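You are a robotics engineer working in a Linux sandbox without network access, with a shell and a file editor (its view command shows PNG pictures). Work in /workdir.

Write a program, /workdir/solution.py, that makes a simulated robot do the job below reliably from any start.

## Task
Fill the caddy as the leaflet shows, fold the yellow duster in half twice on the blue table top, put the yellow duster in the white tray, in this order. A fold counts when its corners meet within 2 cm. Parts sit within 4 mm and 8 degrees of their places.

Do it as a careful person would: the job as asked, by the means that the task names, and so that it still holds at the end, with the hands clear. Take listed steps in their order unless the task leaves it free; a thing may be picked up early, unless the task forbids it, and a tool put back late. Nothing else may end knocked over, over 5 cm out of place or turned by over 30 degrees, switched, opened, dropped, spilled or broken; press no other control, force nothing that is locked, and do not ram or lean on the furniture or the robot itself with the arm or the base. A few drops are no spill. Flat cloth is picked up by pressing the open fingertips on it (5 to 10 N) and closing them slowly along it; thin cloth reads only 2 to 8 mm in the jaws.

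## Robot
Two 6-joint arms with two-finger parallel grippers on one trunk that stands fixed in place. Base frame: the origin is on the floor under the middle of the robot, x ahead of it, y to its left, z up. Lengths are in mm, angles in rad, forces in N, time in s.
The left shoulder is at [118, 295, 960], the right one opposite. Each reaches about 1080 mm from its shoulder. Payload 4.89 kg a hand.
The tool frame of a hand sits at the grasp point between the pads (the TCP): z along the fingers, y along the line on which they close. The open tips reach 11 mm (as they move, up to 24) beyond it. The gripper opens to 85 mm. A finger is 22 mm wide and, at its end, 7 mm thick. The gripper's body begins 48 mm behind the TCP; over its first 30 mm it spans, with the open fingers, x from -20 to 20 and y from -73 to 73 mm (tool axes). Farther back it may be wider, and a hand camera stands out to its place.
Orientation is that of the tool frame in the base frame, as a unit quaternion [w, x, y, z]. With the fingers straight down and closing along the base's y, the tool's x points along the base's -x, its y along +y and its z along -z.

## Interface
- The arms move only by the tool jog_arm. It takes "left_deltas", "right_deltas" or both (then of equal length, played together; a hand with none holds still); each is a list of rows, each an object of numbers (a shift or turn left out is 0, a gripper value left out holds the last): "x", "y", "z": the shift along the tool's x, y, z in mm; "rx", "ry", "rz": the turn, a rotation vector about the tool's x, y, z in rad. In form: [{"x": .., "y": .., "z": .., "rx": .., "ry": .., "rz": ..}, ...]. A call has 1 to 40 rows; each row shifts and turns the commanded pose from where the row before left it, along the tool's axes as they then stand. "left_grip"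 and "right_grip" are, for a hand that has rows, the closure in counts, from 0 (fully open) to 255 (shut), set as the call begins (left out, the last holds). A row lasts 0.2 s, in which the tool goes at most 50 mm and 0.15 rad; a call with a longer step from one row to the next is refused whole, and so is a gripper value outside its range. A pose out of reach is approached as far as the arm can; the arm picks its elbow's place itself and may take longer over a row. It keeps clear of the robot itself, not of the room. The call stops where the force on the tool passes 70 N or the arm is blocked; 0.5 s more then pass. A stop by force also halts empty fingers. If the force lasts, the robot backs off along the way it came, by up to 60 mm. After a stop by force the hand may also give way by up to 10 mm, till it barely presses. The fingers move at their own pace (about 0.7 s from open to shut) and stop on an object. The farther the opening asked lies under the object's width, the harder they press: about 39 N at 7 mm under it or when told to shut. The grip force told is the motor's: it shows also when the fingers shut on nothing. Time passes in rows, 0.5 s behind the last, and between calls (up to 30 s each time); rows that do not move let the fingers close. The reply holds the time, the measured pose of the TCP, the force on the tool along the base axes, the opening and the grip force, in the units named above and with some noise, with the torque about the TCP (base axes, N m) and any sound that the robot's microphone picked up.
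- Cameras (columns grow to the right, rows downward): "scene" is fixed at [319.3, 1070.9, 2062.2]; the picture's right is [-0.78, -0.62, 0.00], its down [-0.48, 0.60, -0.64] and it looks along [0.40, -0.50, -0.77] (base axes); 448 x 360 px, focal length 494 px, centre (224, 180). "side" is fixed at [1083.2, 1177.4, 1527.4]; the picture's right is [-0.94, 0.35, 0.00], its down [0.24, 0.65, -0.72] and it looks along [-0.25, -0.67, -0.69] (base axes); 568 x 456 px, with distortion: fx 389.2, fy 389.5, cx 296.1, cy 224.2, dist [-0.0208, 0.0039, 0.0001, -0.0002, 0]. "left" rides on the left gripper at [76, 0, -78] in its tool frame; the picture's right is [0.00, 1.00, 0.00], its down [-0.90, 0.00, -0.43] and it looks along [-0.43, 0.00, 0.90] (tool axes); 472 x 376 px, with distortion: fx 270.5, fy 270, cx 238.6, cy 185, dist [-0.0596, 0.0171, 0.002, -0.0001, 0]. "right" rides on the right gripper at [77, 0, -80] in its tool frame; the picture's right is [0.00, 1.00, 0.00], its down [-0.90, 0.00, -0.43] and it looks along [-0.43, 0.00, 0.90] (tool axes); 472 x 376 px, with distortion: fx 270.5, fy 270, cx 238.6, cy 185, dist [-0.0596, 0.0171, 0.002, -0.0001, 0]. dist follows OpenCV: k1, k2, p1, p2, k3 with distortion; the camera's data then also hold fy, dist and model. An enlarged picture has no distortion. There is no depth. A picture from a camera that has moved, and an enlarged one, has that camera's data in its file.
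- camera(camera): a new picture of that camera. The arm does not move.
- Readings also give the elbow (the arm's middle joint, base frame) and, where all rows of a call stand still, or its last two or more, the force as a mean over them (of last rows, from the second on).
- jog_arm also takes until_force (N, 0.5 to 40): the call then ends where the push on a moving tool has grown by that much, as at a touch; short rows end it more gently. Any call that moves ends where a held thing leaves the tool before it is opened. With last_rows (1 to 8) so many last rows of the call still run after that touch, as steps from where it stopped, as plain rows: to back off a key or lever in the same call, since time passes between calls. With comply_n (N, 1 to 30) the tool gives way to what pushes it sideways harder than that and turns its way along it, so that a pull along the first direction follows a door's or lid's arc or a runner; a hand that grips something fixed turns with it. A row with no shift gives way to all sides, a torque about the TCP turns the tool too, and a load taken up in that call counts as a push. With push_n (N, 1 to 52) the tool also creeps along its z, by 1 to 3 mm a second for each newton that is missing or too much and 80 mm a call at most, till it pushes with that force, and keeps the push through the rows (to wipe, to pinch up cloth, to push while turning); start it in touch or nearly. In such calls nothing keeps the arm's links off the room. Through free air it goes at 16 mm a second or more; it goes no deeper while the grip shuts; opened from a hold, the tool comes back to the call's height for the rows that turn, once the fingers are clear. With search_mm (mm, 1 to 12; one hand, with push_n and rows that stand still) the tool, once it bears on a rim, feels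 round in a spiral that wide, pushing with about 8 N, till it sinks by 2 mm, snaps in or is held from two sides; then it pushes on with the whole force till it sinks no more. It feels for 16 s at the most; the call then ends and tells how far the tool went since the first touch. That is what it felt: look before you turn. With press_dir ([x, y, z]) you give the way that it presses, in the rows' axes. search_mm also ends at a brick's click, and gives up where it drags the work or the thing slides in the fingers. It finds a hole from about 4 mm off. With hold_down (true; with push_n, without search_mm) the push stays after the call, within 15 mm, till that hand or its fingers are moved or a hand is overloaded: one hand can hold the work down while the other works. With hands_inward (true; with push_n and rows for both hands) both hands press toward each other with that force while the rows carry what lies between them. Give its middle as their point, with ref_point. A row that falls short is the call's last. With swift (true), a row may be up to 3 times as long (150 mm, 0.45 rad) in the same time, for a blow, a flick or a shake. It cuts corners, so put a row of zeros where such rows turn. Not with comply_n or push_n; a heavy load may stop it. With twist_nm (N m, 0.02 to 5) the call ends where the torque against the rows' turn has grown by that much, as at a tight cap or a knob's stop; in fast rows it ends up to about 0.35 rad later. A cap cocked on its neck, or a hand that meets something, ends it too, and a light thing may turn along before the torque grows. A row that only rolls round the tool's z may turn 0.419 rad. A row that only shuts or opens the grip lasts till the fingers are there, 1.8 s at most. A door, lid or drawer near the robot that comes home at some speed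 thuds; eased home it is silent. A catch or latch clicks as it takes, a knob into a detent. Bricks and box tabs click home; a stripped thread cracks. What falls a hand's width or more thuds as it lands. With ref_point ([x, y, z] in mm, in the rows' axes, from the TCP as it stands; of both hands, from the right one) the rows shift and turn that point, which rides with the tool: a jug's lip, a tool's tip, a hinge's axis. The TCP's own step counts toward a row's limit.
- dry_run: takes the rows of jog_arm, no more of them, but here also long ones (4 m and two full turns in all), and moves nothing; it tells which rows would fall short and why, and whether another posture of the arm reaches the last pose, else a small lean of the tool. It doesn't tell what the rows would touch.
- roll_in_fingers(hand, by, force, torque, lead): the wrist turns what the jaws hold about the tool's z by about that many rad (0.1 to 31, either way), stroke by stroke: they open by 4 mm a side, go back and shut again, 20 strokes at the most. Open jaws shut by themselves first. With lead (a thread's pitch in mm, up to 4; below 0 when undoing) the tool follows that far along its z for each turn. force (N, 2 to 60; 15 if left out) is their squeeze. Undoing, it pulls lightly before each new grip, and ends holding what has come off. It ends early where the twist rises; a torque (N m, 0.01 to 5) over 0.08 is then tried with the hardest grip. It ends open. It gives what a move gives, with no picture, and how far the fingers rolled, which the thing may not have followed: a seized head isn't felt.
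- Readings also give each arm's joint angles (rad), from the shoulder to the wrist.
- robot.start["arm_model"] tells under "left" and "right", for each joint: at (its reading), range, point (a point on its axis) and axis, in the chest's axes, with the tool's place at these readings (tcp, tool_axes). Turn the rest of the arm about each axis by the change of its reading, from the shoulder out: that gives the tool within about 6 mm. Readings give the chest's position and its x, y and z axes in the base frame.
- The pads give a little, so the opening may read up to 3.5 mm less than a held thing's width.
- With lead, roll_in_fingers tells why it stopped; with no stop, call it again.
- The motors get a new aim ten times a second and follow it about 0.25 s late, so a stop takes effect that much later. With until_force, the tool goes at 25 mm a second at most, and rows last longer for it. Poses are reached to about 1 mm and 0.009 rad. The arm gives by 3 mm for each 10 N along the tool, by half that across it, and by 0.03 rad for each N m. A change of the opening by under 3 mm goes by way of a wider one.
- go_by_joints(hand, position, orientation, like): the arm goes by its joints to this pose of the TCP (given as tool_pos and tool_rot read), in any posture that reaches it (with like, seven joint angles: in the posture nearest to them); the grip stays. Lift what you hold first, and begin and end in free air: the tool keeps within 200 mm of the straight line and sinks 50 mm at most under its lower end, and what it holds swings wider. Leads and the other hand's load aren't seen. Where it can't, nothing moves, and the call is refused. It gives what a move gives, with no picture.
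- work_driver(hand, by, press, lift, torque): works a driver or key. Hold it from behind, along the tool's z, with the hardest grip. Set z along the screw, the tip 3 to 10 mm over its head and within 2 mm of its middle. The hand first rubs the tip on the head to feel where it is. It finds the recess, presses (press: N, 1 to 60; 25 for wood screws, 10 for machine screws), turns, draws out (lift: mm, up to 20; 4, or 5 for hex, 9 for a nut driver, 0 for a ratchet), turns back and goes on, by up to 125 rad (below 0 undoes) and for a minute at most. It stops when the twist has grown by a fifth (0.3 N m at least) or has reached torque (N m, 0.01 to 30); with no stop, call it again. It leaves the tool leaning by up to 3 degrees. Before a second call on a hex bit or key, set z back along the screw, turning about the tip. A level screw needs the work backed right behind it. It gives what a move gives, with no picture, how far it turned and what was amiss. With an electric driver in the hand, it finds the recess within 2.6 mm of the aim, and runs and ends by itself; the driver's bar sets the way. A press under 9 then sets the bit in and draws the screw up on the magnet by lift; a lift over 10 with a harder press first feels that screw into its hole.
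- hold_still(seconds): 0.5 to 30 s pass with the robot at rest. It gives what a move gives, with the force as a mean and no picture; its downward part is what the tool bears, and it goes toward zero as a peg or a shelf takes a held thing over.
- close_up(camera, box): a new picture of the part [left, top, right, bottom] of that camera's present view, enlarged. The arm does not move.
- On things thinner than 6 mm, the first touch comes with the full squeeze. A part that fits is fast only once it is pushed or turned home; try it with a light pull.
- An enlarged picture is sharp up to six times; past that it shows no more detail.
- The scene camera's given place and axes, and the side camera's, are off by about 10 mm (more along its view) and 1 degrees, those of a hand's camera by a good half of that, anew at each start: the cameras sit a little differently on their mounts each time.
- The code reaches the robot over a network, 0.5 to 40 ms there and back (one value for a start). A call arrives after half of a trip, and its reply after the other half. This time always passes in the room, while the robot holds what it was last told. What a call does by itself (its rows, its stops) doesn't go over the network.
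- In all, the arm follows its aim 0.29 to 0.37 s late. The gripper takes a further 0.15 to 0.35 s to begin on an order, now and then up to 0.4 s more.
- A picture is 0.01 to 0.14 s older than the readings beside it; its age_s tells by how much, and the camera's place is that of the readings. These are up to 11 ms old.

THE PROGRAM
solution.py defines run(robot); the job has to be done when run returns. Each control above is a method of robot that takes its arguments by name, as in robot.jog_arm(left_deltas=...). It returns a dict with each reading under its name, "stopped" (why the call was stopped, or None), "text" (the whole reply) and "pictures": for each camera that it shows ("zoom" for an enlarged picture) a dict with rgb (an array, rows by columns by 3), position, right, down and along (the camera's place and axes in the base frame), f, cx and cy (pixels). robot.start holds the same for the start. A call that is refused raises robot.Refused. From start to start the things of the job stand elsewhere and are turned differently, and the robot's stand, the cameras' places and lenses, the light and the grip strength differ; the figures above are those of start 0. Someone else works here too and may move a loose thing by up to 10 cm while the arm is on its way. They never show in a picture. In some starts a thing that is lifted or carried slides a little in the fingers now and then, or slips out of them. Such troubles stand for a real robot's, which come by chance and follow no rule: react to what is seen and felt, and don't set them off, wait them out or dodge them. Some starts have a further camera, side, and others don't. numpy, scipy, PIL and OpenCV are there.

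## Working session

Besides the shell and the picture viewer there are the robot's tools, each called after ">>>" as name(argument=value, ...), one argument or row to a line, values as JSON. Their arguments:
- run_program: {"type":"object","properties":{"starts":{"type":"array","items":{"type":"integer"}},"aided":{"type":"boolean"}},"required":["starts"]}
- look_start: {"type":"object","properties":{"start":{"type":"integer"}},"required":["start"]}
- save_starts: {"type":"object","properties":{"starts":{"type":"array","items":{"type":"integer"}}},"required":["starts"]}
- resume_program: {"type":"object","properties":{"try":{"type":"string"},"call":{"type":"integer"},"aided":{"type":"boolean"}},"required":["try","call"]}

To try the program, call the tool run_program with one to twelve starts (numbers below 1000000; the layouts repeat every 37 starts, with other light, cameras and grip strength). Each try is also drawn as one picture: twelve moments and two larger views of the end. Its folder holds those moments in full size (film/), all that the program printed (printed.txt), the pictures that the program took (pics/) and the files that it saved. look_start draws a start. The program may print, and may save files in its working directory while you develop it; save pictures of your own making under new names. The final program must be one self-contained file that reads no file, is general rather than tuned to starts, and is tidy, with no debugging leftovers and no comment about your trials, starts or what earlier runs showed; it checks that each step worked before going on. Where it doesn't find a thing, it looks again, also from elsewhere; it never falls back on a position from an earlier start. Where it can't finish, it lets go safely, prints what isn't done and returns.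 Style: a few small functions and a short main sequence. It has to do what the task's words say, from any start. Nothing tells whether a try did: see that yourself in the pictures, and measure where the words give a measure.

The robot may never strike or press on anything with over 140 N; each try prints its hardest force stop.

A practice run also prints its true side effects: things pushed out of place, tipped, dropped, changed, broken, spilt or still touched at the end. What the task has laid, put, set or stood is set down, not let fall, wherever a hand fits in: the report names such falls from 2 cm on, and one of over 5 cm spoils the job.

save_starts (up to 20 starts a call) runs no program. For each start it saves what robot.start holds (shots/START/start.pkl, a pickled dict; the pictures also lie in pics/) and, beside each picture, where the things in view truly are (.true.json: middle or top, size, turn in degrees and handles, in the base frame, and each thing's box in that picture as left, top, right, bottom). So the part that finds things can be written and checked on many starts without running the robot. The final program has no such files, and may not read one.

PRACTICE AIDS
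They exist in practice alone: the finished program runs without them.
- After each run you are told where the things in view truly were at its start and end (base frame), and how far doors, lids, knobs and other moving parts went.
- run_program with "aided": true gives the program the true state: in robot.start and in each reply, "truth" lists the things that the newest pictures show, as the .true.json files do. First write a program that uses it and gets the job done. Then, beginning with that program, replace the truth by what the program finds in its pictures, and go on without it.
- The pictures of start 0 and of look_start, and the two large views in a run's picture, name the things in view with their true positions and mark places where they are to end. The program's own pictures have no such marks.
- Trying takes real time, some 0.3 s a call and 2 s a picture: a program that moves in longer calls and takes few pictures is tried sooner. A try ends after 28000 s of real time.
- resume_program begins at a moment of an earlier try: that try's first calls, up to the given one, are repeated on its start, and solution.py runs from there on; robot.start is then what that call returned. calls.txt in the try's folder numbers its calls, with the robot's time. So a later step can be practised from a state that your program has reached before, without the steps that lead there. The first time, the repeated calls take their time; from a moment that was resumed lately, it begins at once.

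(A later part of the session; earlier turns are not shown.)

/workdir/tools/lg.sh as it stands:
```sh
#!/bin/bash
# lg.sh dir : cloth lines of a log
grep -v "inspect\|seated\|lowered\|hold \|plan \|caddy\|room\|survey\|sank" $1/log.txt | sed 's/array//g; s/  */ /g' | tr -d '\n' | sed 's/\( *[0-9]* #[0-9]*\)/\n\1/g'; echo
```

```bash
cd /workdir; for s in 15 3 7 10 14 19 25 29 31 34; do echo "== $s"; bash tools/lg.sh runs/034_start$s | grep -v "moved\|end, cpu\|^$\| way " | cut -c1-150; done
```

```text
== 15
 0 #0 variant 1
 88 #52 SEE 0.24 [168. 216.] rag 55 [-106,-34,1 -62,-102,23 -230,-62,1 -216,31,1]
  88 #52 T 11
 109 #62 w 2.4/35 1.7/35 off 25 -31
 119 #65 span 405
 143 #76 SEE 0.48 [237. 435.] rag 155 [-276,110,1 -254,-197,25 -254,125,3 43,106,11]
  143 #76 S1 strip 22 [('pleat', 14.0), ('edge', 18)]
 167 #87 w 2.0/34 3.0/34 off 23 -24
 192 #99 SEE 0.61 [279. 331.] rag 32 [33,104,27 -11,-167,17 -187,37,1 -278,86,2]
  192 #99 S1 strip 208 [('pleat', 14.0), ('edge', 18)]
 192 #99 !! the hands cannot get to the duster
 214 #114 SEE 0.61 [278. 331.] rag 32 [33,104,27 -11,-167,17 -187,37,1 -278,86,2]
  214 #114 S1 strip 208 [('pleat', 14.0), ('edge', 18)]
 214 #114 !! the hands cannot get to the duster
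 234 #129 SEE 0.61 [279. 332.] rag 33 [33,104,27 -11,-167,17 -187,37,1 -278,86,2]
  234 #129 S1 strip 208 [('pleat', 14.0), ('edge', 18)]
 234 #129 !! the hands cannot get to the duster
 255 #144 SEE 0.61 [278. 332.] rag 32 [33,104,27 -11,-167,17 -187,37,1 -278,86,2]
  255 #144 S1 strip 208 [('pleat', 14.0), ('edge', 18)]
 255 #144 !! the hands cannot get to the duster
== 3
 0 #0 variant 6
 73 #42 stop: stopped in row 4 (left hand): the held thing left the tool; the commanded pose is now the measured one
 84 #51 SEE 0.24 [168. 217.] rag 58 [-109,-33,1 -64,-100,23 -233,-62,1 -220,31,1]
  84 #51 T 14
 107 #61 w 2.5/30 2.0/30 off 14 -26
 117 #64 span 405
 141 #75 SEE 0.49 [227. 430.] rag 146 [-259,125,1 -251,-176,28 -249,118,33 45,115,6]
  141 #75 S1 strip 9 [('pleat', 8.0), ('diag', 14)]
 167 #86 w 2.8/4 2.8/31 off 23 -21
 194 #98 SEE 0.80 [279. 334.] rag 19 [33,122,16 22,-135,1 -296,-134,1 -286,133,15] [319 258 318 268]
 194 #98 S2 ('diag', 18) sweepd
 216 #109 w 2.1/30 2.9/31 off 16 -19
 244 #121 SEE 0.86 [316. 326.] rag 14 [-314,94,-5 -294,-231,1 -28,-181,29 -6,77,25] [310 326 272 259]
 244 #121 S2 ('edge', 13) lift
 267 #131 stop: stopped in row 3 (left hand): the held thing left the tool; the commanded pose is now the measured one
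 267 #131 !! a move stopped in row 3 (left hand): the held thing left the tool; the commanded pose is now the measured one
 275 #135 move stopped in row 3 (left hand): the held thing left the tool; the commanded pose is now the measured oneDuring handling of the above exce
== 7
 0 #0 variant 5
 94 #52 SEE 0.24 [167. 217.] rag 56 [-97,-28,1 -54,-96,23 -222,-53,1 -206,39,1]
  94 #52 T 11
 116 #62 w 2.4/33 2.1/32 off 14 -7
 126 #65 span 405
 150 #76 SEE 0.50 [320. 324.] rag 222 [-281,115,1 -245,-203,14 -247,122,3 36,110,2]
  150 #76 S1 strip 34 [('pleat', 14.0), ('edge', 18)]
 177 #87 w 2.9/5 2.2/32 off 2 -30
 203 #99 SEE 0.70 [286. 337.] rag 23 [35,117,17 0,-160,41 -221,-31,1 -279,75,17] [317 280 259 122]
 203 #99 S2 ('edge', 18) sweep
 226 #109 w 2.2/33 2.3/32 off -17 25
 234 #111 stop: stopped in row 5 (left hand): the held thing left the tool; the commanded pose is now the measured one
 234 #111 !! a move stopped in row 5 (left hand): the held thing left the tool; the commanded pose is now the measured one
 242 #115 move stopped in row 5 (left hand): the held thing left the tool; the commanded pose is now the measured oneDuring handling of the above exce
== 10
 0 #0 variant 0
 90 #52 SEE 0.24 [169. 217.] rag 56 [-110,-34,0 -65,-101,22 -234,-63,0 -221,30,0]
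  90 #52 T 14
 112 #62 w 2.9/8 2.3/19 off 13 -35
 122 #65 span 405
 147 #76 SEE 0.50 [239. 433.] rag 152 [-276,112,0 -252,-200,21 -253,110,4 44,100,0]
  147 #76 S1 strip 22 [('pleat', 14.0), ('edge', 18)]
 174 #87 w 2.1/7 2.2/20 off 10 -17
 201 #99 SEE 0.69 [274. 336.] rag 15 [35,113,19 -21,-146,28 -222,-5,0 -276,82,18] [313 265 247 104]
 201 #99 S2 ('edge', 11) plain
 225 #109 w 1.7/19 8.9/19 off 10 23
 228 #110 stop: stopped in row 16 (left hand): the held thing left the tool; the commanded pose is now the measured one
 228 #110 !! a move stopped in row 16 (left hand): the held thing left the tool; the commanded pose is now the measured one
 236 #114 ove stopped in row 16 (left hand): the held thing left the tool; the commanded pose is now the measured oneDuring handling of the above exce
== 14
 0 #0 variant 8
 89 #49 stop: stopped in row 3 (left hand): the held thing left the tool; the commanded pose is now the measured one
 101 #58 SEE 0.24 [168. 217.] rag 56 [-111,-26,1 -66,-93,23 -235,-55,1 -222,38,1]
  101 #58 T 14
 122 #68 w 2.4/30 2.0/31 off 25 -10
 132 #71 span 404
 157 #82 SEE 0.50 [230. 431.] rag 153 [-275,125,1 -258,-176,28 -254,124,4 34,126,11]
  157 #82 S1 strip 20 [('pleat', 14.0), ('edge', 18)]
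 181 #93 w 2.1/30 3.2/30 off -2 -17
 210 #105 SEE 0.64 [287. 301.] rag 27 [4,120,8 -19,-150,41 -198,-10,12 -261,112,3]
  210 #105 S1 strip 239 [('edge', 18), ('pleat', 14.0)]
 238 #116 w 2.3/5 2.3/31 off -29 23
 242 #117 stop: stopped in row 17 (right hand): the held thing left the tool; the commanded pose is now the measured one
 242 #117 !! a move stopped in row 17 (right hand): the held thing left the tool; the commanded pose is now the measured one
 273 #134 SEE 0.37 [165. 346.] rag 57 [-155,56,1 -191,-86,5 -119,-6,11 32,152,9]
  273 #134 T 14
 296 #144 w 0.0/19 8.3/30 off -34 28
 302 #148 !! missed
 328 #163 SEE 0.39 [170. 346.] rag 47 [-157,61,1 -178,-88,8 -123,-1,11 36,164,6]
  328 #163 T 14
 328 #163 !! the hands cannot get to the duster
 333 #166  raise Trouble("the hands cannot get to the duster")<run_path>.Trouble: the hands cannot get to the dusterDuring handling of the above excep
== 19
 0 #0 variant 2
 108 #59 SEE 0.24 [167. 216.] rag 56 [-109,-34,2 -65,-101,24 -233,-64,2 -224,27,2]
  108 #59 T 14
 129 #69 w 2.7/22 1.7/22 off 30 -10
 139 #72 span 403
 163 #83 SEE 0.49 [232. 436.] rag 157 [-279,102,2 -264,-192,30 -247,109,3 31,109,14]
  163 #83 S1 strip 32 [('pleat', 14.0), ('diag', 14)]
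 188 #94 w 2.8/3 2.4/23 off -12 -35
 215 #106 SEE 0.74 [276. 345.] rag 35 [33,107,20 67,-151,2 -245,-57,2 -284,86,2] [318 261 326 148]
 215 #106 S2 ('radial', 28) spread
 241 #117 w 3.2/8 3.1/22 off 11 21
 245 #118 stop: stopped in row 15 (left hand): the held thing left the tool; the commanded pose is now the measured one
 245 #118 !! a move stopped in row 15 (left hand): the held thing left the tool; the commanded pose is now the measured one
 252 #122 ove stopped in row 15 (left hand): the held thing left the tool; the commanded pose is now the measured oneDuring handling of the above exce
== 25
 0 #0 variant 9
 107 #59 SEE 0.24 [168. 216.] rag 57 [-111,-26,1 -66,-93,23 -235,-55,1 -222,38,1]
  107 #59 T 11
 129 #69 w 2.2/43 2.4/44 off 33 -24
 139 #72 span 405
 163 #83 SEE 0.49 [316. 324.] rag 219 [-279,114,1 -255,-200,14 -255,121,4 36,105,3]
  163 #83 S1 strip 24 [('pleat', 14.0), ('edge', 18)]
 187 #94 w 1.6/43 3.6/43 off 0 -17
 213 #106 SEE 0.65 [282. 307.] rag 19 [0,113,5 -15,-168,4 -210,-30,1 -264,79,20]
  213 #106 S1 strip 252 [('edge', 18), ('pleat', 14.0)]
 213 #106 !! the hands cannot get to the duster
 218 #109  raise Trouble("the hands cannot get to the duster")<run_path>.Trouble: the hands cannot get to the dusterDuring handling of the above excep
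== 29
 0 #0 variant 3
 106 #59 SEE 0.15 [157. 158.] rag 28 [-84,260,54 -161,437,60 -201,248,12 -272,404,1]
  106 #59 T 11
 106 #59 !! the hands cannot get to the duster
 128 #74 SEE 0.14 [124. 155.] rag 20 [-84,260,54 -161,437,60 -201,248,12 -272,404,1]
  128 #74 T 11
 128 #74 !! the hands cannot get to the duster
 151 #89 SEE 0.15 [156. 156.] rag 26 [-84,260,54 -161,437,60 -201,248,12 -272,404,1]
  151 #89 T 11
 151 #89 !! the hands cannot get to the duster
 173 #104 SEE 0.16 [159. 165.] rag 24 [-84,260,54 -161,437,60 -201,248,12 -272,404,1]
  173 #104 T 11
 173 #104 !! the hands cannot get to the duster
== 31
 0 #0 variant 7
 109 #59 SEE 0.26 [172. 222.] rag 61 [-104,-18,1 -66,-95,22 -233,-49,1 -234,43,1]
  109 #59 T 11
 131 #69 w 2.3/22 1.8/22 off 23 -18
 140 #72 span 404
 164 #83 SEE 0.51 [318. 327.] rag 218 [-292,125,1 -269,-180,15 -256,137,4 35,127,1]
  164 #83 S1 strip 36 [('pleat', 14.0), ('diag', 14)]
 190 #94 w 2.9/5 3.2/22 off 5 -29
 216 #106 SEE 0.81 [281. 335.] rag 15 [33,127,18 36,-137,17 -269,-92,1 -282,120,17] [315 264 309 213]
 216 #106 S2 ('edge', 11) plain
 239 #116 w 2.6/22 2.3/23 off -25 12
 242 #117 stop: stopped in row 15 (right hand): the held thing left the tool; the commanded pose is now the measured one
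 242 #117 !! a move stopped in row 15 (right hand): the held thing left the tool; the commanded pose is now the measured one
 274 #134 SEE 0.35 [170. 361.] rag 94 [-51,-61,13 -223,4,1 -30,-3,1 66,158,15]
  274 #134 T 11
 297 #144 w 1.5/22 3.2/22 off -43 13
 304 #147 span 404
 328 #158 SEE 0.53 [326. 328.] rag 214 [-266,92,1 -270,-157,1 -299,133,2 29,117,9]
  328 #158 S1 strip 28 [('pleat', 14.0), ('diag', 14)]
 353 #169 w 2.8/5 3.9/8 off -11 -19
 381 #181 SEE 0.78 [298. 310.] rag 8 [-240,-171,8 -1,-143,2 -9,126,4 -273,92,3] [265 241 269 266]
 381 #181 S2 ('edge', 18) sweep
 404 #191 w 2.5/22 2.7/23 off -33 20
 434 #203 SEE 0.88 [307. 333.] rag 12 [32,-158,2 -296,-154,5 -293,138,1 12,118,14] [277 328 292 306]
== 34
 0 #0 variant 4
 106 #59 SEE 0.24 [168. 216.] rag 54 [-109,-33,2 -64,-100,24 -233,-62,2 -220,31,2]
  106 #59 T 14
 128 #69 w 2.5/24 1.9/25 off 27 -23
 138 #72 span 404
 161 #83 SEE 0.48 [235. 425.] rag 152 [-278,111,3 -255,-191,28 -263,111,4 44,98,2]
  161 #83 S1 strip 14 [('pleat', 8.97371244232773), ('edge', 18)]
 188 #94 w 2.3/5 3.3/25 off -11 -1
 214 #106 SEE 0.76 [282. 334.] rag 32 [32,111,17 67,-152,3 -248,-102,2 -292,83,13] [325 266 319 190]
 214 #106 S2 ('edge', 13) lift
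 237 #116 w 2.9/25 2.5/25 off -22 17
 266 #128 SEE 0.99 [333. 334.] rag 8 F0 [-313,81,-3 -315,-247,2 19,-249,2 15,74,8] [328 328 334 323]
 266 #128 S2 ('radial', 28) spread
 292 #139 w 2.8/7 2.8/25 off 3 10
 320 #153 SEE 0.85 [288. 336.] rag 12 [-31,125,19 -33,-184,24 -278,-197,3 -261,131,13] [230 309 246 329]
 320 #153 S2 ('edge', 11) plain
 342 #163 w 2.5/25 2.2/25 off -27 22
 368 #174 SEE 1.00 [331. 337.] rag 6 F0 [-310,136,2 -310,-198,3 7,-205,16 19,118,9] [330 334 317 323]
 368 #174 S2 ('edge', 18) sweep
 391 #184 w 1.3/25 1.7/25 off -28 20
 418 #196 SEE 1.01 [337. 341.] rag 6 F0 [33,120,2 23,-202,2 -313,-199,-3 -290,131,13] [323 322 336 331]
```

```bash
cd /workdir; python3 tools/pics.py 4 0.8 034_15:76 034_15:99 034_3:75 034_3:98 034_7:76 034_7:99 034_10:76 034_10:99 034_34:83 034_34:106 034_34:128 034_34:174; cat tools/pics.py
```

```text
"""pics.py cols scale start:call ... : pictures of the given calls of the newest try at each start"""
import sys; sys.path.insert(0,'/workdir/tools')
from replay import *
F=[];L=[];C={}
for a in sys.argv[3:]:
    n,c=a.split(':'); d=trydir(int(n)) if '_' not in n else '/workdir/runs/'+n.replace('_','_start')
    R=C.setdefault(d,None) or records(d); C[d]=R
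    lo,hi=(list(map(int,c.split('-')))*2)[:2]
    ks=[k for k in range(lo,min(hi+1,len(R))) if R[k][2].get('pictures')] or [max(k for k in range(lo+1) if R[k][2].get('pictures'))]
    for k in ks:
        for p in R[k][2]['pictures'].values(): F.append(p['file']); L.append(f'{n}:{k}')
mosaic(F,int(sys.argv[1]),'/workdir/view/a.png',float(sys.argv[2]),L)
```

View /workdir/view/a.png

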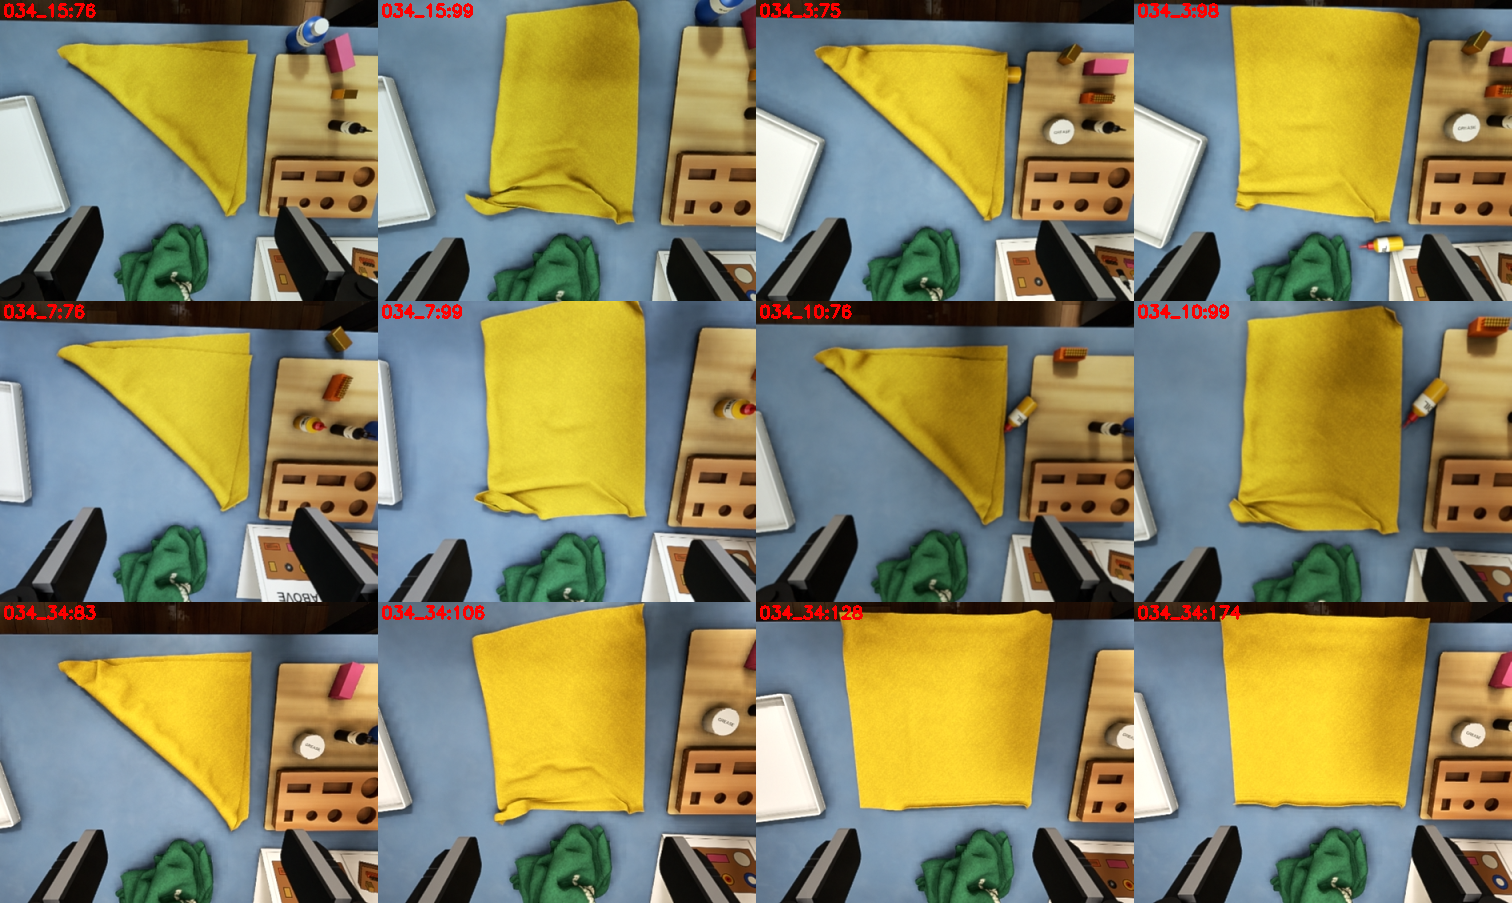

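```bash
cd /workdir; cat src/85_hands.py src/87_lanes.py src/88_outline.py src/90_duster.py
```

```text
# ---------------------------------------------------------------- hands on cloth
# A step of a hand is x, y, z of its fingertips, the bearing along which it closes, and how far its palm tips that way.
# A way is a list of steps for one or two hands, of which the first is on the cloth.

LEANS = np.radians(np.arange(-60, 61, 7.5))
BALL_RADII = np.r_[50, 55, 50, 50, np.full(14, 55), 105, 85]


def wrapped(angle):
    return (angle + np.pi) % (2 * np.pi) - np.pi


def steps_at(points, bearings, tilts=0):
    return np.c_[points, bearings + np.zeros(len(points)), tilts + np.zeros(len(points))]


def grips(room, points, directions):
    """Steps with the fingertips on whatever lies under the points, closing along these directions."""
    return steps_at(np.c_[points[:, :2], room.ground(points)], bearing(directions))


def pair(middle, angle, span):
    """The places of two hands that stand this far apart along a line."""
    return middle + np.outer((span / 2, -span / 2), heading(np.float64(angle)))


def hand_options(arm, sky, step, flip, pinching):
    """The best poses of the hand for a step, and their costs. To pinch, it may only lean along the fingertips."""
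    lean, tilt = (grid(LEANS[3:-3], [step[4]]) if pinching else grid(LEANS, [step[4], *LEANS])).T[..., None]
    out, ridge = heading(step[3]), heading(step[3] + np.pi / 2)
    fingers = np.sin(lean) * ridge - np.cos(lean) * (np.sin(tilt) * out + np.cos(tilt) * Z)
    poses = frame(step[:3] + 11 * np.abs(np.sin(lean)) * Z, flip * ridge, fingers) @ pose(-finger_tip(0) * Z)
    costs = (lean ** 2 + (tilt - step[4]) ** 2)[:, 0]
    best = np.flatnonzero(arm.reaches(poses) & (fingers[:, 2] < -0.4))
    best = best[np.argsort(costs[best])][:80]
    best = best[sky.hand_gap(arm, poses[best], 40 if pinching else 15, 3) > -12]
    return poses[best], costs[best]


def arm_balls(arm, poses):
    """Centres of balls that fill the hand, the wrist, the forearm and the upper arm."""
    links = arm.links(poses)
    aside = -135 * arm.side * arm.wrist(at(poses), axis(poses, 2))[0]
    upper = np.stack([links[:, -1] + aside, (links[:, -1] + arm.shoulder) / 2 + aside], axis=1)
    return np.concatenate([carry(poses, [(0, 0, -45), (0, 0, -105), (55, 0, -100), (0, 0, -170)]), links, upper], axis=1)


def stance(arms, sky, steps, flips, pinching):
    """Poses for a step of one or both hands that lean little and keep the arms apart; None if there are none."""
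    options = [hand_options(arm, sky, step, flip, pinching) for arm, step, flip in zip(arms, steps, flips)]
    if not all(len(costs) for _, costs in options):
        return None
    if len(arms) == 1:
        return [options[0][0][0]]
    (first, first_costs), (second, second_costs) = options
    distances = norm(arm_balls(arms[0], first)[:, None, :, None] - arm_balls(arms[1], second)[:, None])
    gaps = np.min(distances - BALL_RADII - BALL_RADII[:, None], axis=(2, 3))
    costs = first_costs[:, None] + second_costs + (np.maximum(55 - gaps, 0) / 45) ** 2
    i, j = np.unravel_index(costs.argmin(), costs.shape)
    return [first[i], second[j]] if gaps[i, j] > 20 else None


def hand_paths(arms, sky, way):
    """Each hand's poses along the way; None if one of its steps cannot be taken."""
    way, poses = np.array(way), {}
    upright = frame(way[..., :3], heading(way[..., 3] + np.pi / 2), -Z)
    rolls = [np.unwrap(arm.roll(upright[:, k])) for k, arm in enumerate(arms)]
    flips = [np.sign(np.cos((roll.max() + roll.min()) / 2)) for roll in rolls]
    for k in np.roll(range(len(way)), 1):
        poses[k] = stance(arms, sky, way[k], flips, k == 0)
        if poses[k] is None:
            return None
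    return dict(zip(arms, np.swapaxes([poses[k] for k in range(len(way))], 0, 1)))


def strain(arm, points):
    """Grows with the lean that the hand needs to get to the points; infinite where it plainly cannot."""
    distance = norm((points - arm.shoulder)[..., :2])
    return np.where(distance < 1070, (np.maximum(distance - 880, 0) / 100) ** 2, np.inf)


def effort(arms, way):
    """How far the hands must stretch on this way, and how much the arms cross."""
    points = np.array(way)[..., :3]
    crossing = unit(points[:, 0] - points[:, -1]) @ unit(arms[-1].shoulder - arms[0].shoulder)
    return sum(strain(arm, points[:, k]).max() for k, arm in enumerate(arms)) + 8 * max(crossing.max() - 0.2, 0)


def easiest(sky, choices):
    """Of choices of a cost, arms and a way: the hands' paths for the best way that they can go, and that way."""
    costs = np.array([cost + effort(arms, way) for cost, arms, way in choices])
    for k in np.argsort(costs)[:min(60, np.isfinite(costs).sum())]:
        _, arms, way = choices[k]
        paths = hand_paths(arms, sky, way)
        if paths and can_move({arm: [shifted(path[0], HOVER * Z), *path] for arm, path in paths.items()}):
            return paths, np.array(way)
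    raise Trouble("the hands cannot get to the duster")


def follow(paths, first, last=None, **options):
    return move({arm: path[first:last] for arm, path in paths.items()}, **options)


def touch_down(paths, sky, opening):
    """Put the fingertips on the cloth where their paths begin."""
    for arm, path in paths.items():
        travel(arm, sky, shifted(path[0], HOVER * Z), opening=opening, speed=240, low=True)
    for _ in range(2):
        move({arm: [shifted(path[0], 28 * Z)] for arm, path in paths.items()})
    for arm, path in paths.items():
        arm.go(shifted(path[0], -12 * Z), speed=25, until_force=4)


def pinch(paths, sky, opening, thickness, force=7):
    """Press the open fingertips on the cloth, close them along it, and check on a short lift how much they hold."""
    touch_down(paths, sky, opening)
    jog({arm: [np.zeros(6)] * 6 for arm in paths}, opening=0, push_n=force)
    move({arm: [shifted(arm.pose, 12 * Z)] for arm in paths}, speed=60, opening=0)
    if not all(thickness[0] < arm.opening < thickness[1] for arm in paths):
        held = [arm.opening for arm in paths]
        follow(paths, 0, 1, speed=40, until_force=3)
        jog({arm: [np.zeros(6)] * 5 for arm in paths}, opening=opening, push_n=4)
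        let_loose(paths, opening)
        raise Trouble(f"the fingers took {held} mm of the duster")


def draw_out(paths, k):
    """Part the two hands as their step k says, but only till the cloth is taut; they then keep that span."""
    if follow(paths, k, k + 1, speed=20, until_force=2.5):
        first, second = paths
        short = norm(at(paths[first][k]) - at(paths[second][k])) - norm(at(first.pose) - at(second.pose))
        inward = (short / 2 + 12) * unit(at(paths[second]) - at(paths[first]))
        paths[first], paths[second] = shifted(paths[first], inward), shifted(paths[second], -inward)
    follow(paths, k, k + 1)


def let_loose(arms, opening, backward=False):
    """Open the hands and take them off the cloth: straight up or, from under a layer, first backward."""
    jog({arm: [np.zeros(6)] for arm in arms}, opening=opening)
    move({arm: [shifted(arm.pose, -45 * (axis(arm.pose, 2) if backward else -Z))] for arm in arms}, speed=60)
    move({arm: [shifted(arm.pose, 50 * Z + 15 * level(arm.shoulder - at(arm.pose)))] for arm in arms}, speed=150)


# ---------------------------------------------------------------- where to lay cloth
# A lane is a pose on the table along whose x axis the hands draw the cloth that trails behind them.
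# A profile lists for each step the x and z in the lane, and how far the palms tip forward.

DUSTER = 328
FROM_A_CORNER = [(-220, 460, 0), (-90, 395, 0), (45, 295, 0), (165, 155, 0), (222, 10, 0)]
FROM_THE_DIAGONAL = [(-290, 255, 0), (-290, 235, 0), (-220, 190, 0), (-108, 100, 0), (0, 10, 0)]


def over_the_edge(length, end):
    """The profile that lets cloth of this length hang free in front of the table and draws it over the edge."""
    return [(-55, length + 40, 0), (-55, 50, 0), (10, 38, 0.3), (end / 2, 25, 0.5), (end, 12, 0.6)]


def find_bay(room):
    """The lane from the table's front edge, near the board, in which the open duster finds room."""
    points = room.chart.points
    bad = 2 * room.on(points, "board") + 3 * room.on(points, "tray") + 4 * ~room.on(points, "table")
    bad = ndimage.gaussian_filter(bad + 10.0 * (room.on(points, "caddy") | room.clutter), 3)
    patch = grid(np.linspace(30, DUSTER + 20, 12), np.linspace(-1, 1, 61) * (DUSTER / 2 + 10), [0])
    poses = room.table @ pose(grid([-TABLE_HALF[0]], np.arange(-400, 400, 4), [0]))
    costs = room.chart.read(bad, carry(poses, patch)).mean(axis=1) + norm(at(poses) - at(room.board)) / 2000
    return poses[costs.argmin()]


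def diagonal(room, side):
    """The lane through the middle of the bay that heads for its far corner on this side."""
    return room.bay @ pose((DUSTER / 2 + 22) * X, side * np.pi / 4 * Z)


def stops_of(lane, profile):
    return carry(lane, np.insert(np.array(profile)[:, :2], 1, 0, axis=1))


def trailing(start, lane):
    """The two ways on which one hand lifts the cloth by a corner, turns that corner ahead and lays it out behind."""
    stops, turn = stops_of(lane, FROM_A_CORNER), wrapped(bearing(axis(lane, 1)) - start[0, 3])
    lift = [start, np.c_[start[:, :2], stops[0, 2] - 100, start[:, 3:]]]
    return [lift + [steps_at(stop[None], start[:, 3] + by) for stop in stops] for by in (turn, turn - 2 * np.pi * np.sign(turn))]


def laying(start, span, lane, side, profile):
    """The way on which two hands lift the cloth, part to this span, turn square to the lane and follow the profile."""
    middle, line = start[:, :3].mean(axis=0), bearing(start[0, :3] - start[1, :3])
    stops, turn = stops_of(lane, profile), wrapped(bearing(side * axis(lane, 1)) - line)
    across = start[:, 3] + wrapped(2 * (line - start[:, 3]) + np.pi) / 2
    top = np.r_[middle[:2], stops[0, 2]]
    way = [start + (0, 0, rise, 0, 0) for rise in (0, 60, top[2] - middle[2])]
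    way += [steps_at(pair(top + t * (stops[0] - top), line + t * turn, span), across + t * turn) for t in (0, 0.5)]
    forward = heading(across + turn) @ axis(lane, 0)
    return way + [steps_at(pair(stop, line + turn, span), across + turn, tilt * forward)
                  for stop, (_, _, tilt) in zip(stops, profile)]


def arching(start, hinge):
    """The way on which one hand carries a layer of cloth over the fold that passes through this point."""
    ahead, reach = heading(start[0, 3]), norm(hinge - start[0, :3]) - 16
    return [start] + [steps_at((hinge + (10 + 0.85 * reach * np.sin(angle)) * Z - reach * np.cos(angle) * ahead)[None],
                               start[:, 3], 0.5 * max(-np.cos(angle), 0)) for angle in np.arange(1, 8) * np.pi / 7]


# ---------------------------------------------------------------- seeing the duster

class Duster:
    """What the duster's outline tells: its sharp tips, the four-cornered shape nearest to it, and how it is folded."""

    def __init__(self, outline):
        self.outline, self.middle = outline, outline.mean(axis=0)
        self.share = cv2.contourArea(np.float32(outline[:, :2])) / DUSTER ** 2
        back, ahead = (np.array([unit(np.roll(outline, way * k, axis=0) - outline) for k in (6, 18)]) for way in (1, -1))
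        angles = np.arctan2(np.cross(ahead, back)[..., 2], dot(ahead, back)) % (2 * np.pi)
        blunt = (0.7, 0.3) @ angles
        tips = (blunt == ndimage.minimum_filter1d(blunt, 31, mode="wrap")) & (blunt < 2.6)
        self.tips, self.bluntness = outline[tips], np.maximum(blunt[tips] - 1.8, 0)
        self.outward = -unit(back[1] + ahead[1])[tips]
        self.corners = self.four_corners()
        self.sides = norm(np.roll(self.corners, -1, axis=0) - self.corners)
        rim = np.concatenate([spaced(a, b, 1.5) for a, b in zip(self.corners, np.roll(self.corners, -1, axis=0))])
        self.cuts = cKDTree(outline).query(self.corners)[0]
        self.ragged = max(cKDTree(rim).query(outline)[0].max(), self.cuts.max())

    def four_corners(self):
        """Where the lines meet that fit the middles of the outline's four sides."""
        middle, size, angle = cv2.minAreaRect(np.float32(self.outline[:, :2]))
        self.size = np.sort(size)
        T = pose(np.r_[middle, self.middle[2]], np.radians(angle) * Z)
        own, lines = local(T, self.outline) / np.r_[size, 2] * 2, []
        for normal in (-Y, X, Y, -X):
            side = self.outline[own @ normal > 1.3 * np.abs(own @ np.cross(Z, normal)), :2]
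            dx, dy, x, y = cv2.fitLine(np.float32(side), cv2.DIST_L1, 0, 0.01, 0.01).ravel() if len(side) > 1 else np.zeros(4)
            lines.append(np.cross((x, y, 1), (x + dx, y + dy, 1.0)))
        crossings = np.cross(np.roll(lines, 1, axis=0), lines)
        if np.abs(crossings[:, 2]).min() < 0.7:
            return box(T, np.divide(size, 2), 0)[[0, 4, 6, 2]]
        return crossings / crossings[:, 2:] * (1, 1, self.middle[2])

    def triangle(self):
        """If the duster lies folded on its diagonal: the middle of that fold, and the apex across from it."""
        hull = self.outline[cv2.convexHull(np.float32(self.outline[:, :2]), returnPoints=False)[:, 0]]
        a, b = max(permutations(hull, 2), key=lambda ends: norm(ends[0] - ends[1]))
        along, up = local(frame((a + b) / 2, a - b, Z), self.outline).T[:2]
        up *= np.sign(up.mean())
        hinge, apex = (self.outline[np.argmin(np.abs(along) + 1000 * side)] for side in (up > up.mean(), up < up.mean()))
        if norm(a - b) > 390 and 0.42 < self.share < 0.6 and up.min() > -35 and norm(apex - hinge) > 150:
            return hinge, apex

    def lies_folded(self, times):
        """Whether the outline is that of the duster folded in half so many times, with its corners together."""
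        wanted = DUSTER / np.array(((1, 1), (2, 1), (2, 2))[times])
        if times == 0:
            return self.ragged < FLAT_RAG and np.abs(self.sides - DUSTER).max() < 22
        return self.ragged < 14 and np.all(self.size < wanted * 1.04 + 3) and np.all(np.sort(self.sides)[::2] > wanted - 14)


def see_duster(arms, room, sky, near, height=2):
    """The duster as it shows from right above. Where it is not near the spot, the table is searched."""
    park(arms[1])
    chart = Chart(shifted(room.table, height * Z), TABLE_HALF + 10, 1)
    for spot in (near, *carry(room.table, grid([-100], [-350, 0, 350], [0]))):
        yellow, width = np.zeros(chart.shape), None
        for _ in range(2):
            view = look(arms[0], room.table, spot, (-20, 0, 420), width=width, sky=sky)
            share, seen = chart.share([view], duster_pixels)
            yellow = np.where(seen > 0.9, share, yellow)
            patch = next(blobs(yellow > 0.5), None)
            if patch is None:
                break
            spot = chart.points[patch].mean(axis=0)
            width = 2 * norm(chart.points[patch] - spot).max() + 40
        else:
            cells = max(cv2.findContours(np.uint8(patch), cv2.RETR_EXTERNAL, cv2.CHAIN_APPROX_NONE)[0], key=len)[:, 0]
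            return Duster(ndimage.gaussian_filter1d(chart.points[cells[:, 1], cells[:, 0]], 1, axis=0, mode="wrap"))
    raise Trouble("the duster was not found")


# ---------------------------------------------------------------- spreading, folding and putting away the duster

INSET = 23
ONE_LAYER, SEVERAL_LAYERS, ANY_LAYERS = (1, 3.1), (3, 15), (1, 15)
BITE, CORNER_OPENING, APEX_BITE, APEX_OPENING, APEX_FORCE, FLAT_RAG, APART = 24, 32, 40, 30, 5, 55, 345


def corner_grips(room, duster, tips):
    """Steps that pinch into the cloth a ridge that runs out to each of these tips."""
    return grips(room, duster.tips[tips] - BITE * duster.outward[tips], np.cross(Z, duster.outward[tips]))


def put_down(arms, room, sky):
    """After a mishap, lay what is still held on the table, with one hand."""
    holding = [arm for arm in arms if 0.8 < arm.opening < 15][:1]
    for arm in arms:
        if arm not in holding:
            let_loose([arm], 40)
            park(arm)
    for arm in holding:
        start = steps_at(carry(arm.pose, [finger_tip(0) * Z]) + 30 * Z, bearing(axis(arm.pose, 1)))
        paths, _ = easiest(sky, [(0, [arm], way) for way in trailing(start, diagonal(room, arms[0].side))])
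        follow(paths, 1, speed=150)
        let_loose([arm], 40)


def fetch(arm, room, sky, duster):
    """Take the duster by its crispest tip, and lay it out along the bay's diagonal."""
    choices = [(5 * bluntness + cost, [arm], way) for k, bluntness in enumerate(duster.bluntness)
               for cost, way in enumerate(trailing(corner_grips(room, duster, [k]), diagonal(room, arm.side)))]
    paths, _ = easiest(sky, choices)
    pinch(paths, sky, CORNER_OPENING, ANY_LAYERS)
    follow(paths, 1, 3, speed=170)
    follow(paths, 3, speed=130)
    let_loose([arm], CORNER_OPENING)


def opposite_tips(duster):
    """Pairs of tips that lie too far apart to be anything but opposite corners."""
    return [list(ends) for ends in permutations(range(len(duster.tips)), 2) if norm(np.subtract(*duster.tips[list(ends)])) > APART]


def lay_as_triangle(arms, room, sky, duster):
    """Lift the duster by two opposite corners, and lay it down folded on that diagonal."""
    side, span = arms[0].side, np.sqrt(2) * DUSTER - 2 * BITE - 10
    paths, _ = easiest(sky, [(12 * duster.bluntness[ends].sum() - norm(np.subtract(*duster.tips[ends])) / 20, arms,
                              laying(corner_grips(room, duster, ends), span, diagonal(room, -side), side, FROM_THE_DIAGONAL))
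                             for ends in opposite_tips(duster)])
    pinch(paths, sky, CORNER_OPENING, ANY_LAYERS)
    follow(paths, 1, 3, speed=150)
    draw_out(paths, 3)
    follow(paths, 4, speed=120)
    let_loose(arms, CORNER_OPENING)


def open_triangle(arm, room, sky, hinge, apex):
    """Take the triangle's top layer near the apex, and carry it over the fold."""
    inward = level(hinge - apex)
    paths, _ = easiest(sky, [(0, [arm], arching(grips(room, (apex + APEX_BITE * inward)[None], inward), hinge))])
    pinch(paths, sky, APEX_OPENING, ONE_LAYER, APEX_FORCE)
    follow(paths, 1, speed=110)
    let_loose([arm], APEX_OPENING, backward=True)


def spread_out(arms, room, sky, duster):
    """Get the duster one step nearer to lying flat."""
    if duster.triangle():
        open_triangle(arms[0], room, sky, *duster.triangle())
    elif opposite_tips(duster):
        lay_as_triangle(arms, room, sky, duster)
    else:
        fetch(arms[0], room, sky, duster)


def fold(arms, room, sky, duster):
    """Lift the duster by the line on which it is to be folded, and draw it, hanging in half, onto the table."""
    choices = []
    for corners, cuts in ((np.roll(duster.corners, k, axis=0), np.roll(duster.cuts, k)) for k in range(4)):
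        a, b = corners[:2].mean(axis=0), corners[2:].mean(axis=0)
        across = (norm(corners[0] - corners[1]) + norm(corners[2] - corners[3])) / 2
        on_top = arms[0].side * np.cross(a - b, corners - b)[:, 2] > 0
        start = grips(room, np.array([a, b]) + np.outer((INSET, -INSET), unit(b - a)), np.cross(Z, b - a))
        for end in (180, 160, 150, 142) if across > 0.8 * DUSTER else ():
            way = laying(start, norm(b - a) - 2 * INSET - 3, room.bay, arms[0].side, over_the_edge(DUSTER / 2 - 15, end))
            choices.append((abs(across - DUSTER) / 5 + cuts[on_top].max() / 5 - end / 40, arms, way))
    paths, _ = easiest(sky, choices)
    pinch(paths, sky, 70, ANY_LAYERS if duster.share > 0.7 else SEVERAL_LAYERS)
    follow(paths, 1, 7, speed=130)
    follow(paths, 7, speed=100)
    let_loose(arms, 22, backward=True)


def find_tray(arm, room, sky):
    view = look(arm, room.table, at(room.tray), (-60, 0, 450), sky=sky)
    room.tray = locate([view], "white", TRAY_HALF, Chart(room.tray, (260, 260), 4))


def put_in_tray(arms, room, duster, closed_side):
    """Take the folded duster by the middle of its closed side and draw it over the tray's rim; returns that side's way."""
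    sky = Skyline(room, PARTS)
    middles = (duster.corners + np.roll(duster.corners, 1, axis=0)) / 2
    k = np.argmax(middles @ closed_side)
    out = level(middles[k] - middles[k - 2])
    start, choices = grips(room, middles[k:k + 1] - 19 * out, out) + (0, 0, 0, 0, 0.14), []
    for lane in room.tray @ pose((4 - TRAY_HEIGHT) * Z, np.outer(np.arange(4) * np.pi / 2, Z)):
        turn = wrapped(bearing(axis(lane, 0)) - bearing(out))
        down = [steps_at(carry(lane, [(x, 0, z)]), bearing(out) + turn, tilt)
                for x, z, tilt in ((-180, 187, 0), (-175, 140, 0), (-95, 107, 0.07), (-16, 68, 0.14), (52, 12, 0.2))]
        way = [start, start + (0, 0, 60, 0, 0), start + (0, 0, 170, 0, 0), *down]
        choices += [(0.3 * abs(turn) + cost, [arm], way) for cost, arm in enumerate(arms)]
    paths, way = easiest(sky, choices)
    if arms[0] not in paths:
        park(arms[0])
    pinch(paths, sky, 48, SEVERAL_LAYERS)
    follow(paths, 1, 4, speed=130)
    follow(paths, 4, speed=100)
    let_loose(paths, 22, backward=True)
    return heading(way[-1, 0, 3])


def in_the_tray(room, duster):
    return outside(local(room.tray, duster.outline), TRAY_HALF).max() < -3


def fold_and_put_away(arms, room):
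    """Look at the duster, take the step that its shape calls for, and so on till it lies folded in the tray."""
    room.duster[:], room.bay = False, find_bay(room)
    near, made, closed_side = carry(room.bay, [DUSTER / 2 * X])[0], 0, None
    for _ in range(18):
        sky = Skyline(room, PARTS)
        try:
            duster = see_duster(arms, room, sky, near, 2 + 3 * made)
            folds = max((times for times in range(made + 1) if duster.lies_folded(times)), default=None)
            near, made = carry(room.bay, [DUSTER / 2 * X])[0], folds or 0
            if folds is None:
                spread_out(arms, room, sky, duster)
            elif folds < 2:
                fold(arms, room, sky, duster)
                made, closed_side = folds + 1, axis(room.bay, 0)
            else:
                find_tray(arms[0], room, sky)
                if in_the_tray(room, duster):
                    return
                closed_side, near = put_in_tray(arms, room, duster, closed_side), at(room.tray)
        except Trouble as trouble:
            print(trouble)
            put_down(arms, room, sky)
    print("the duster does not lie folded twice in the tray")
```

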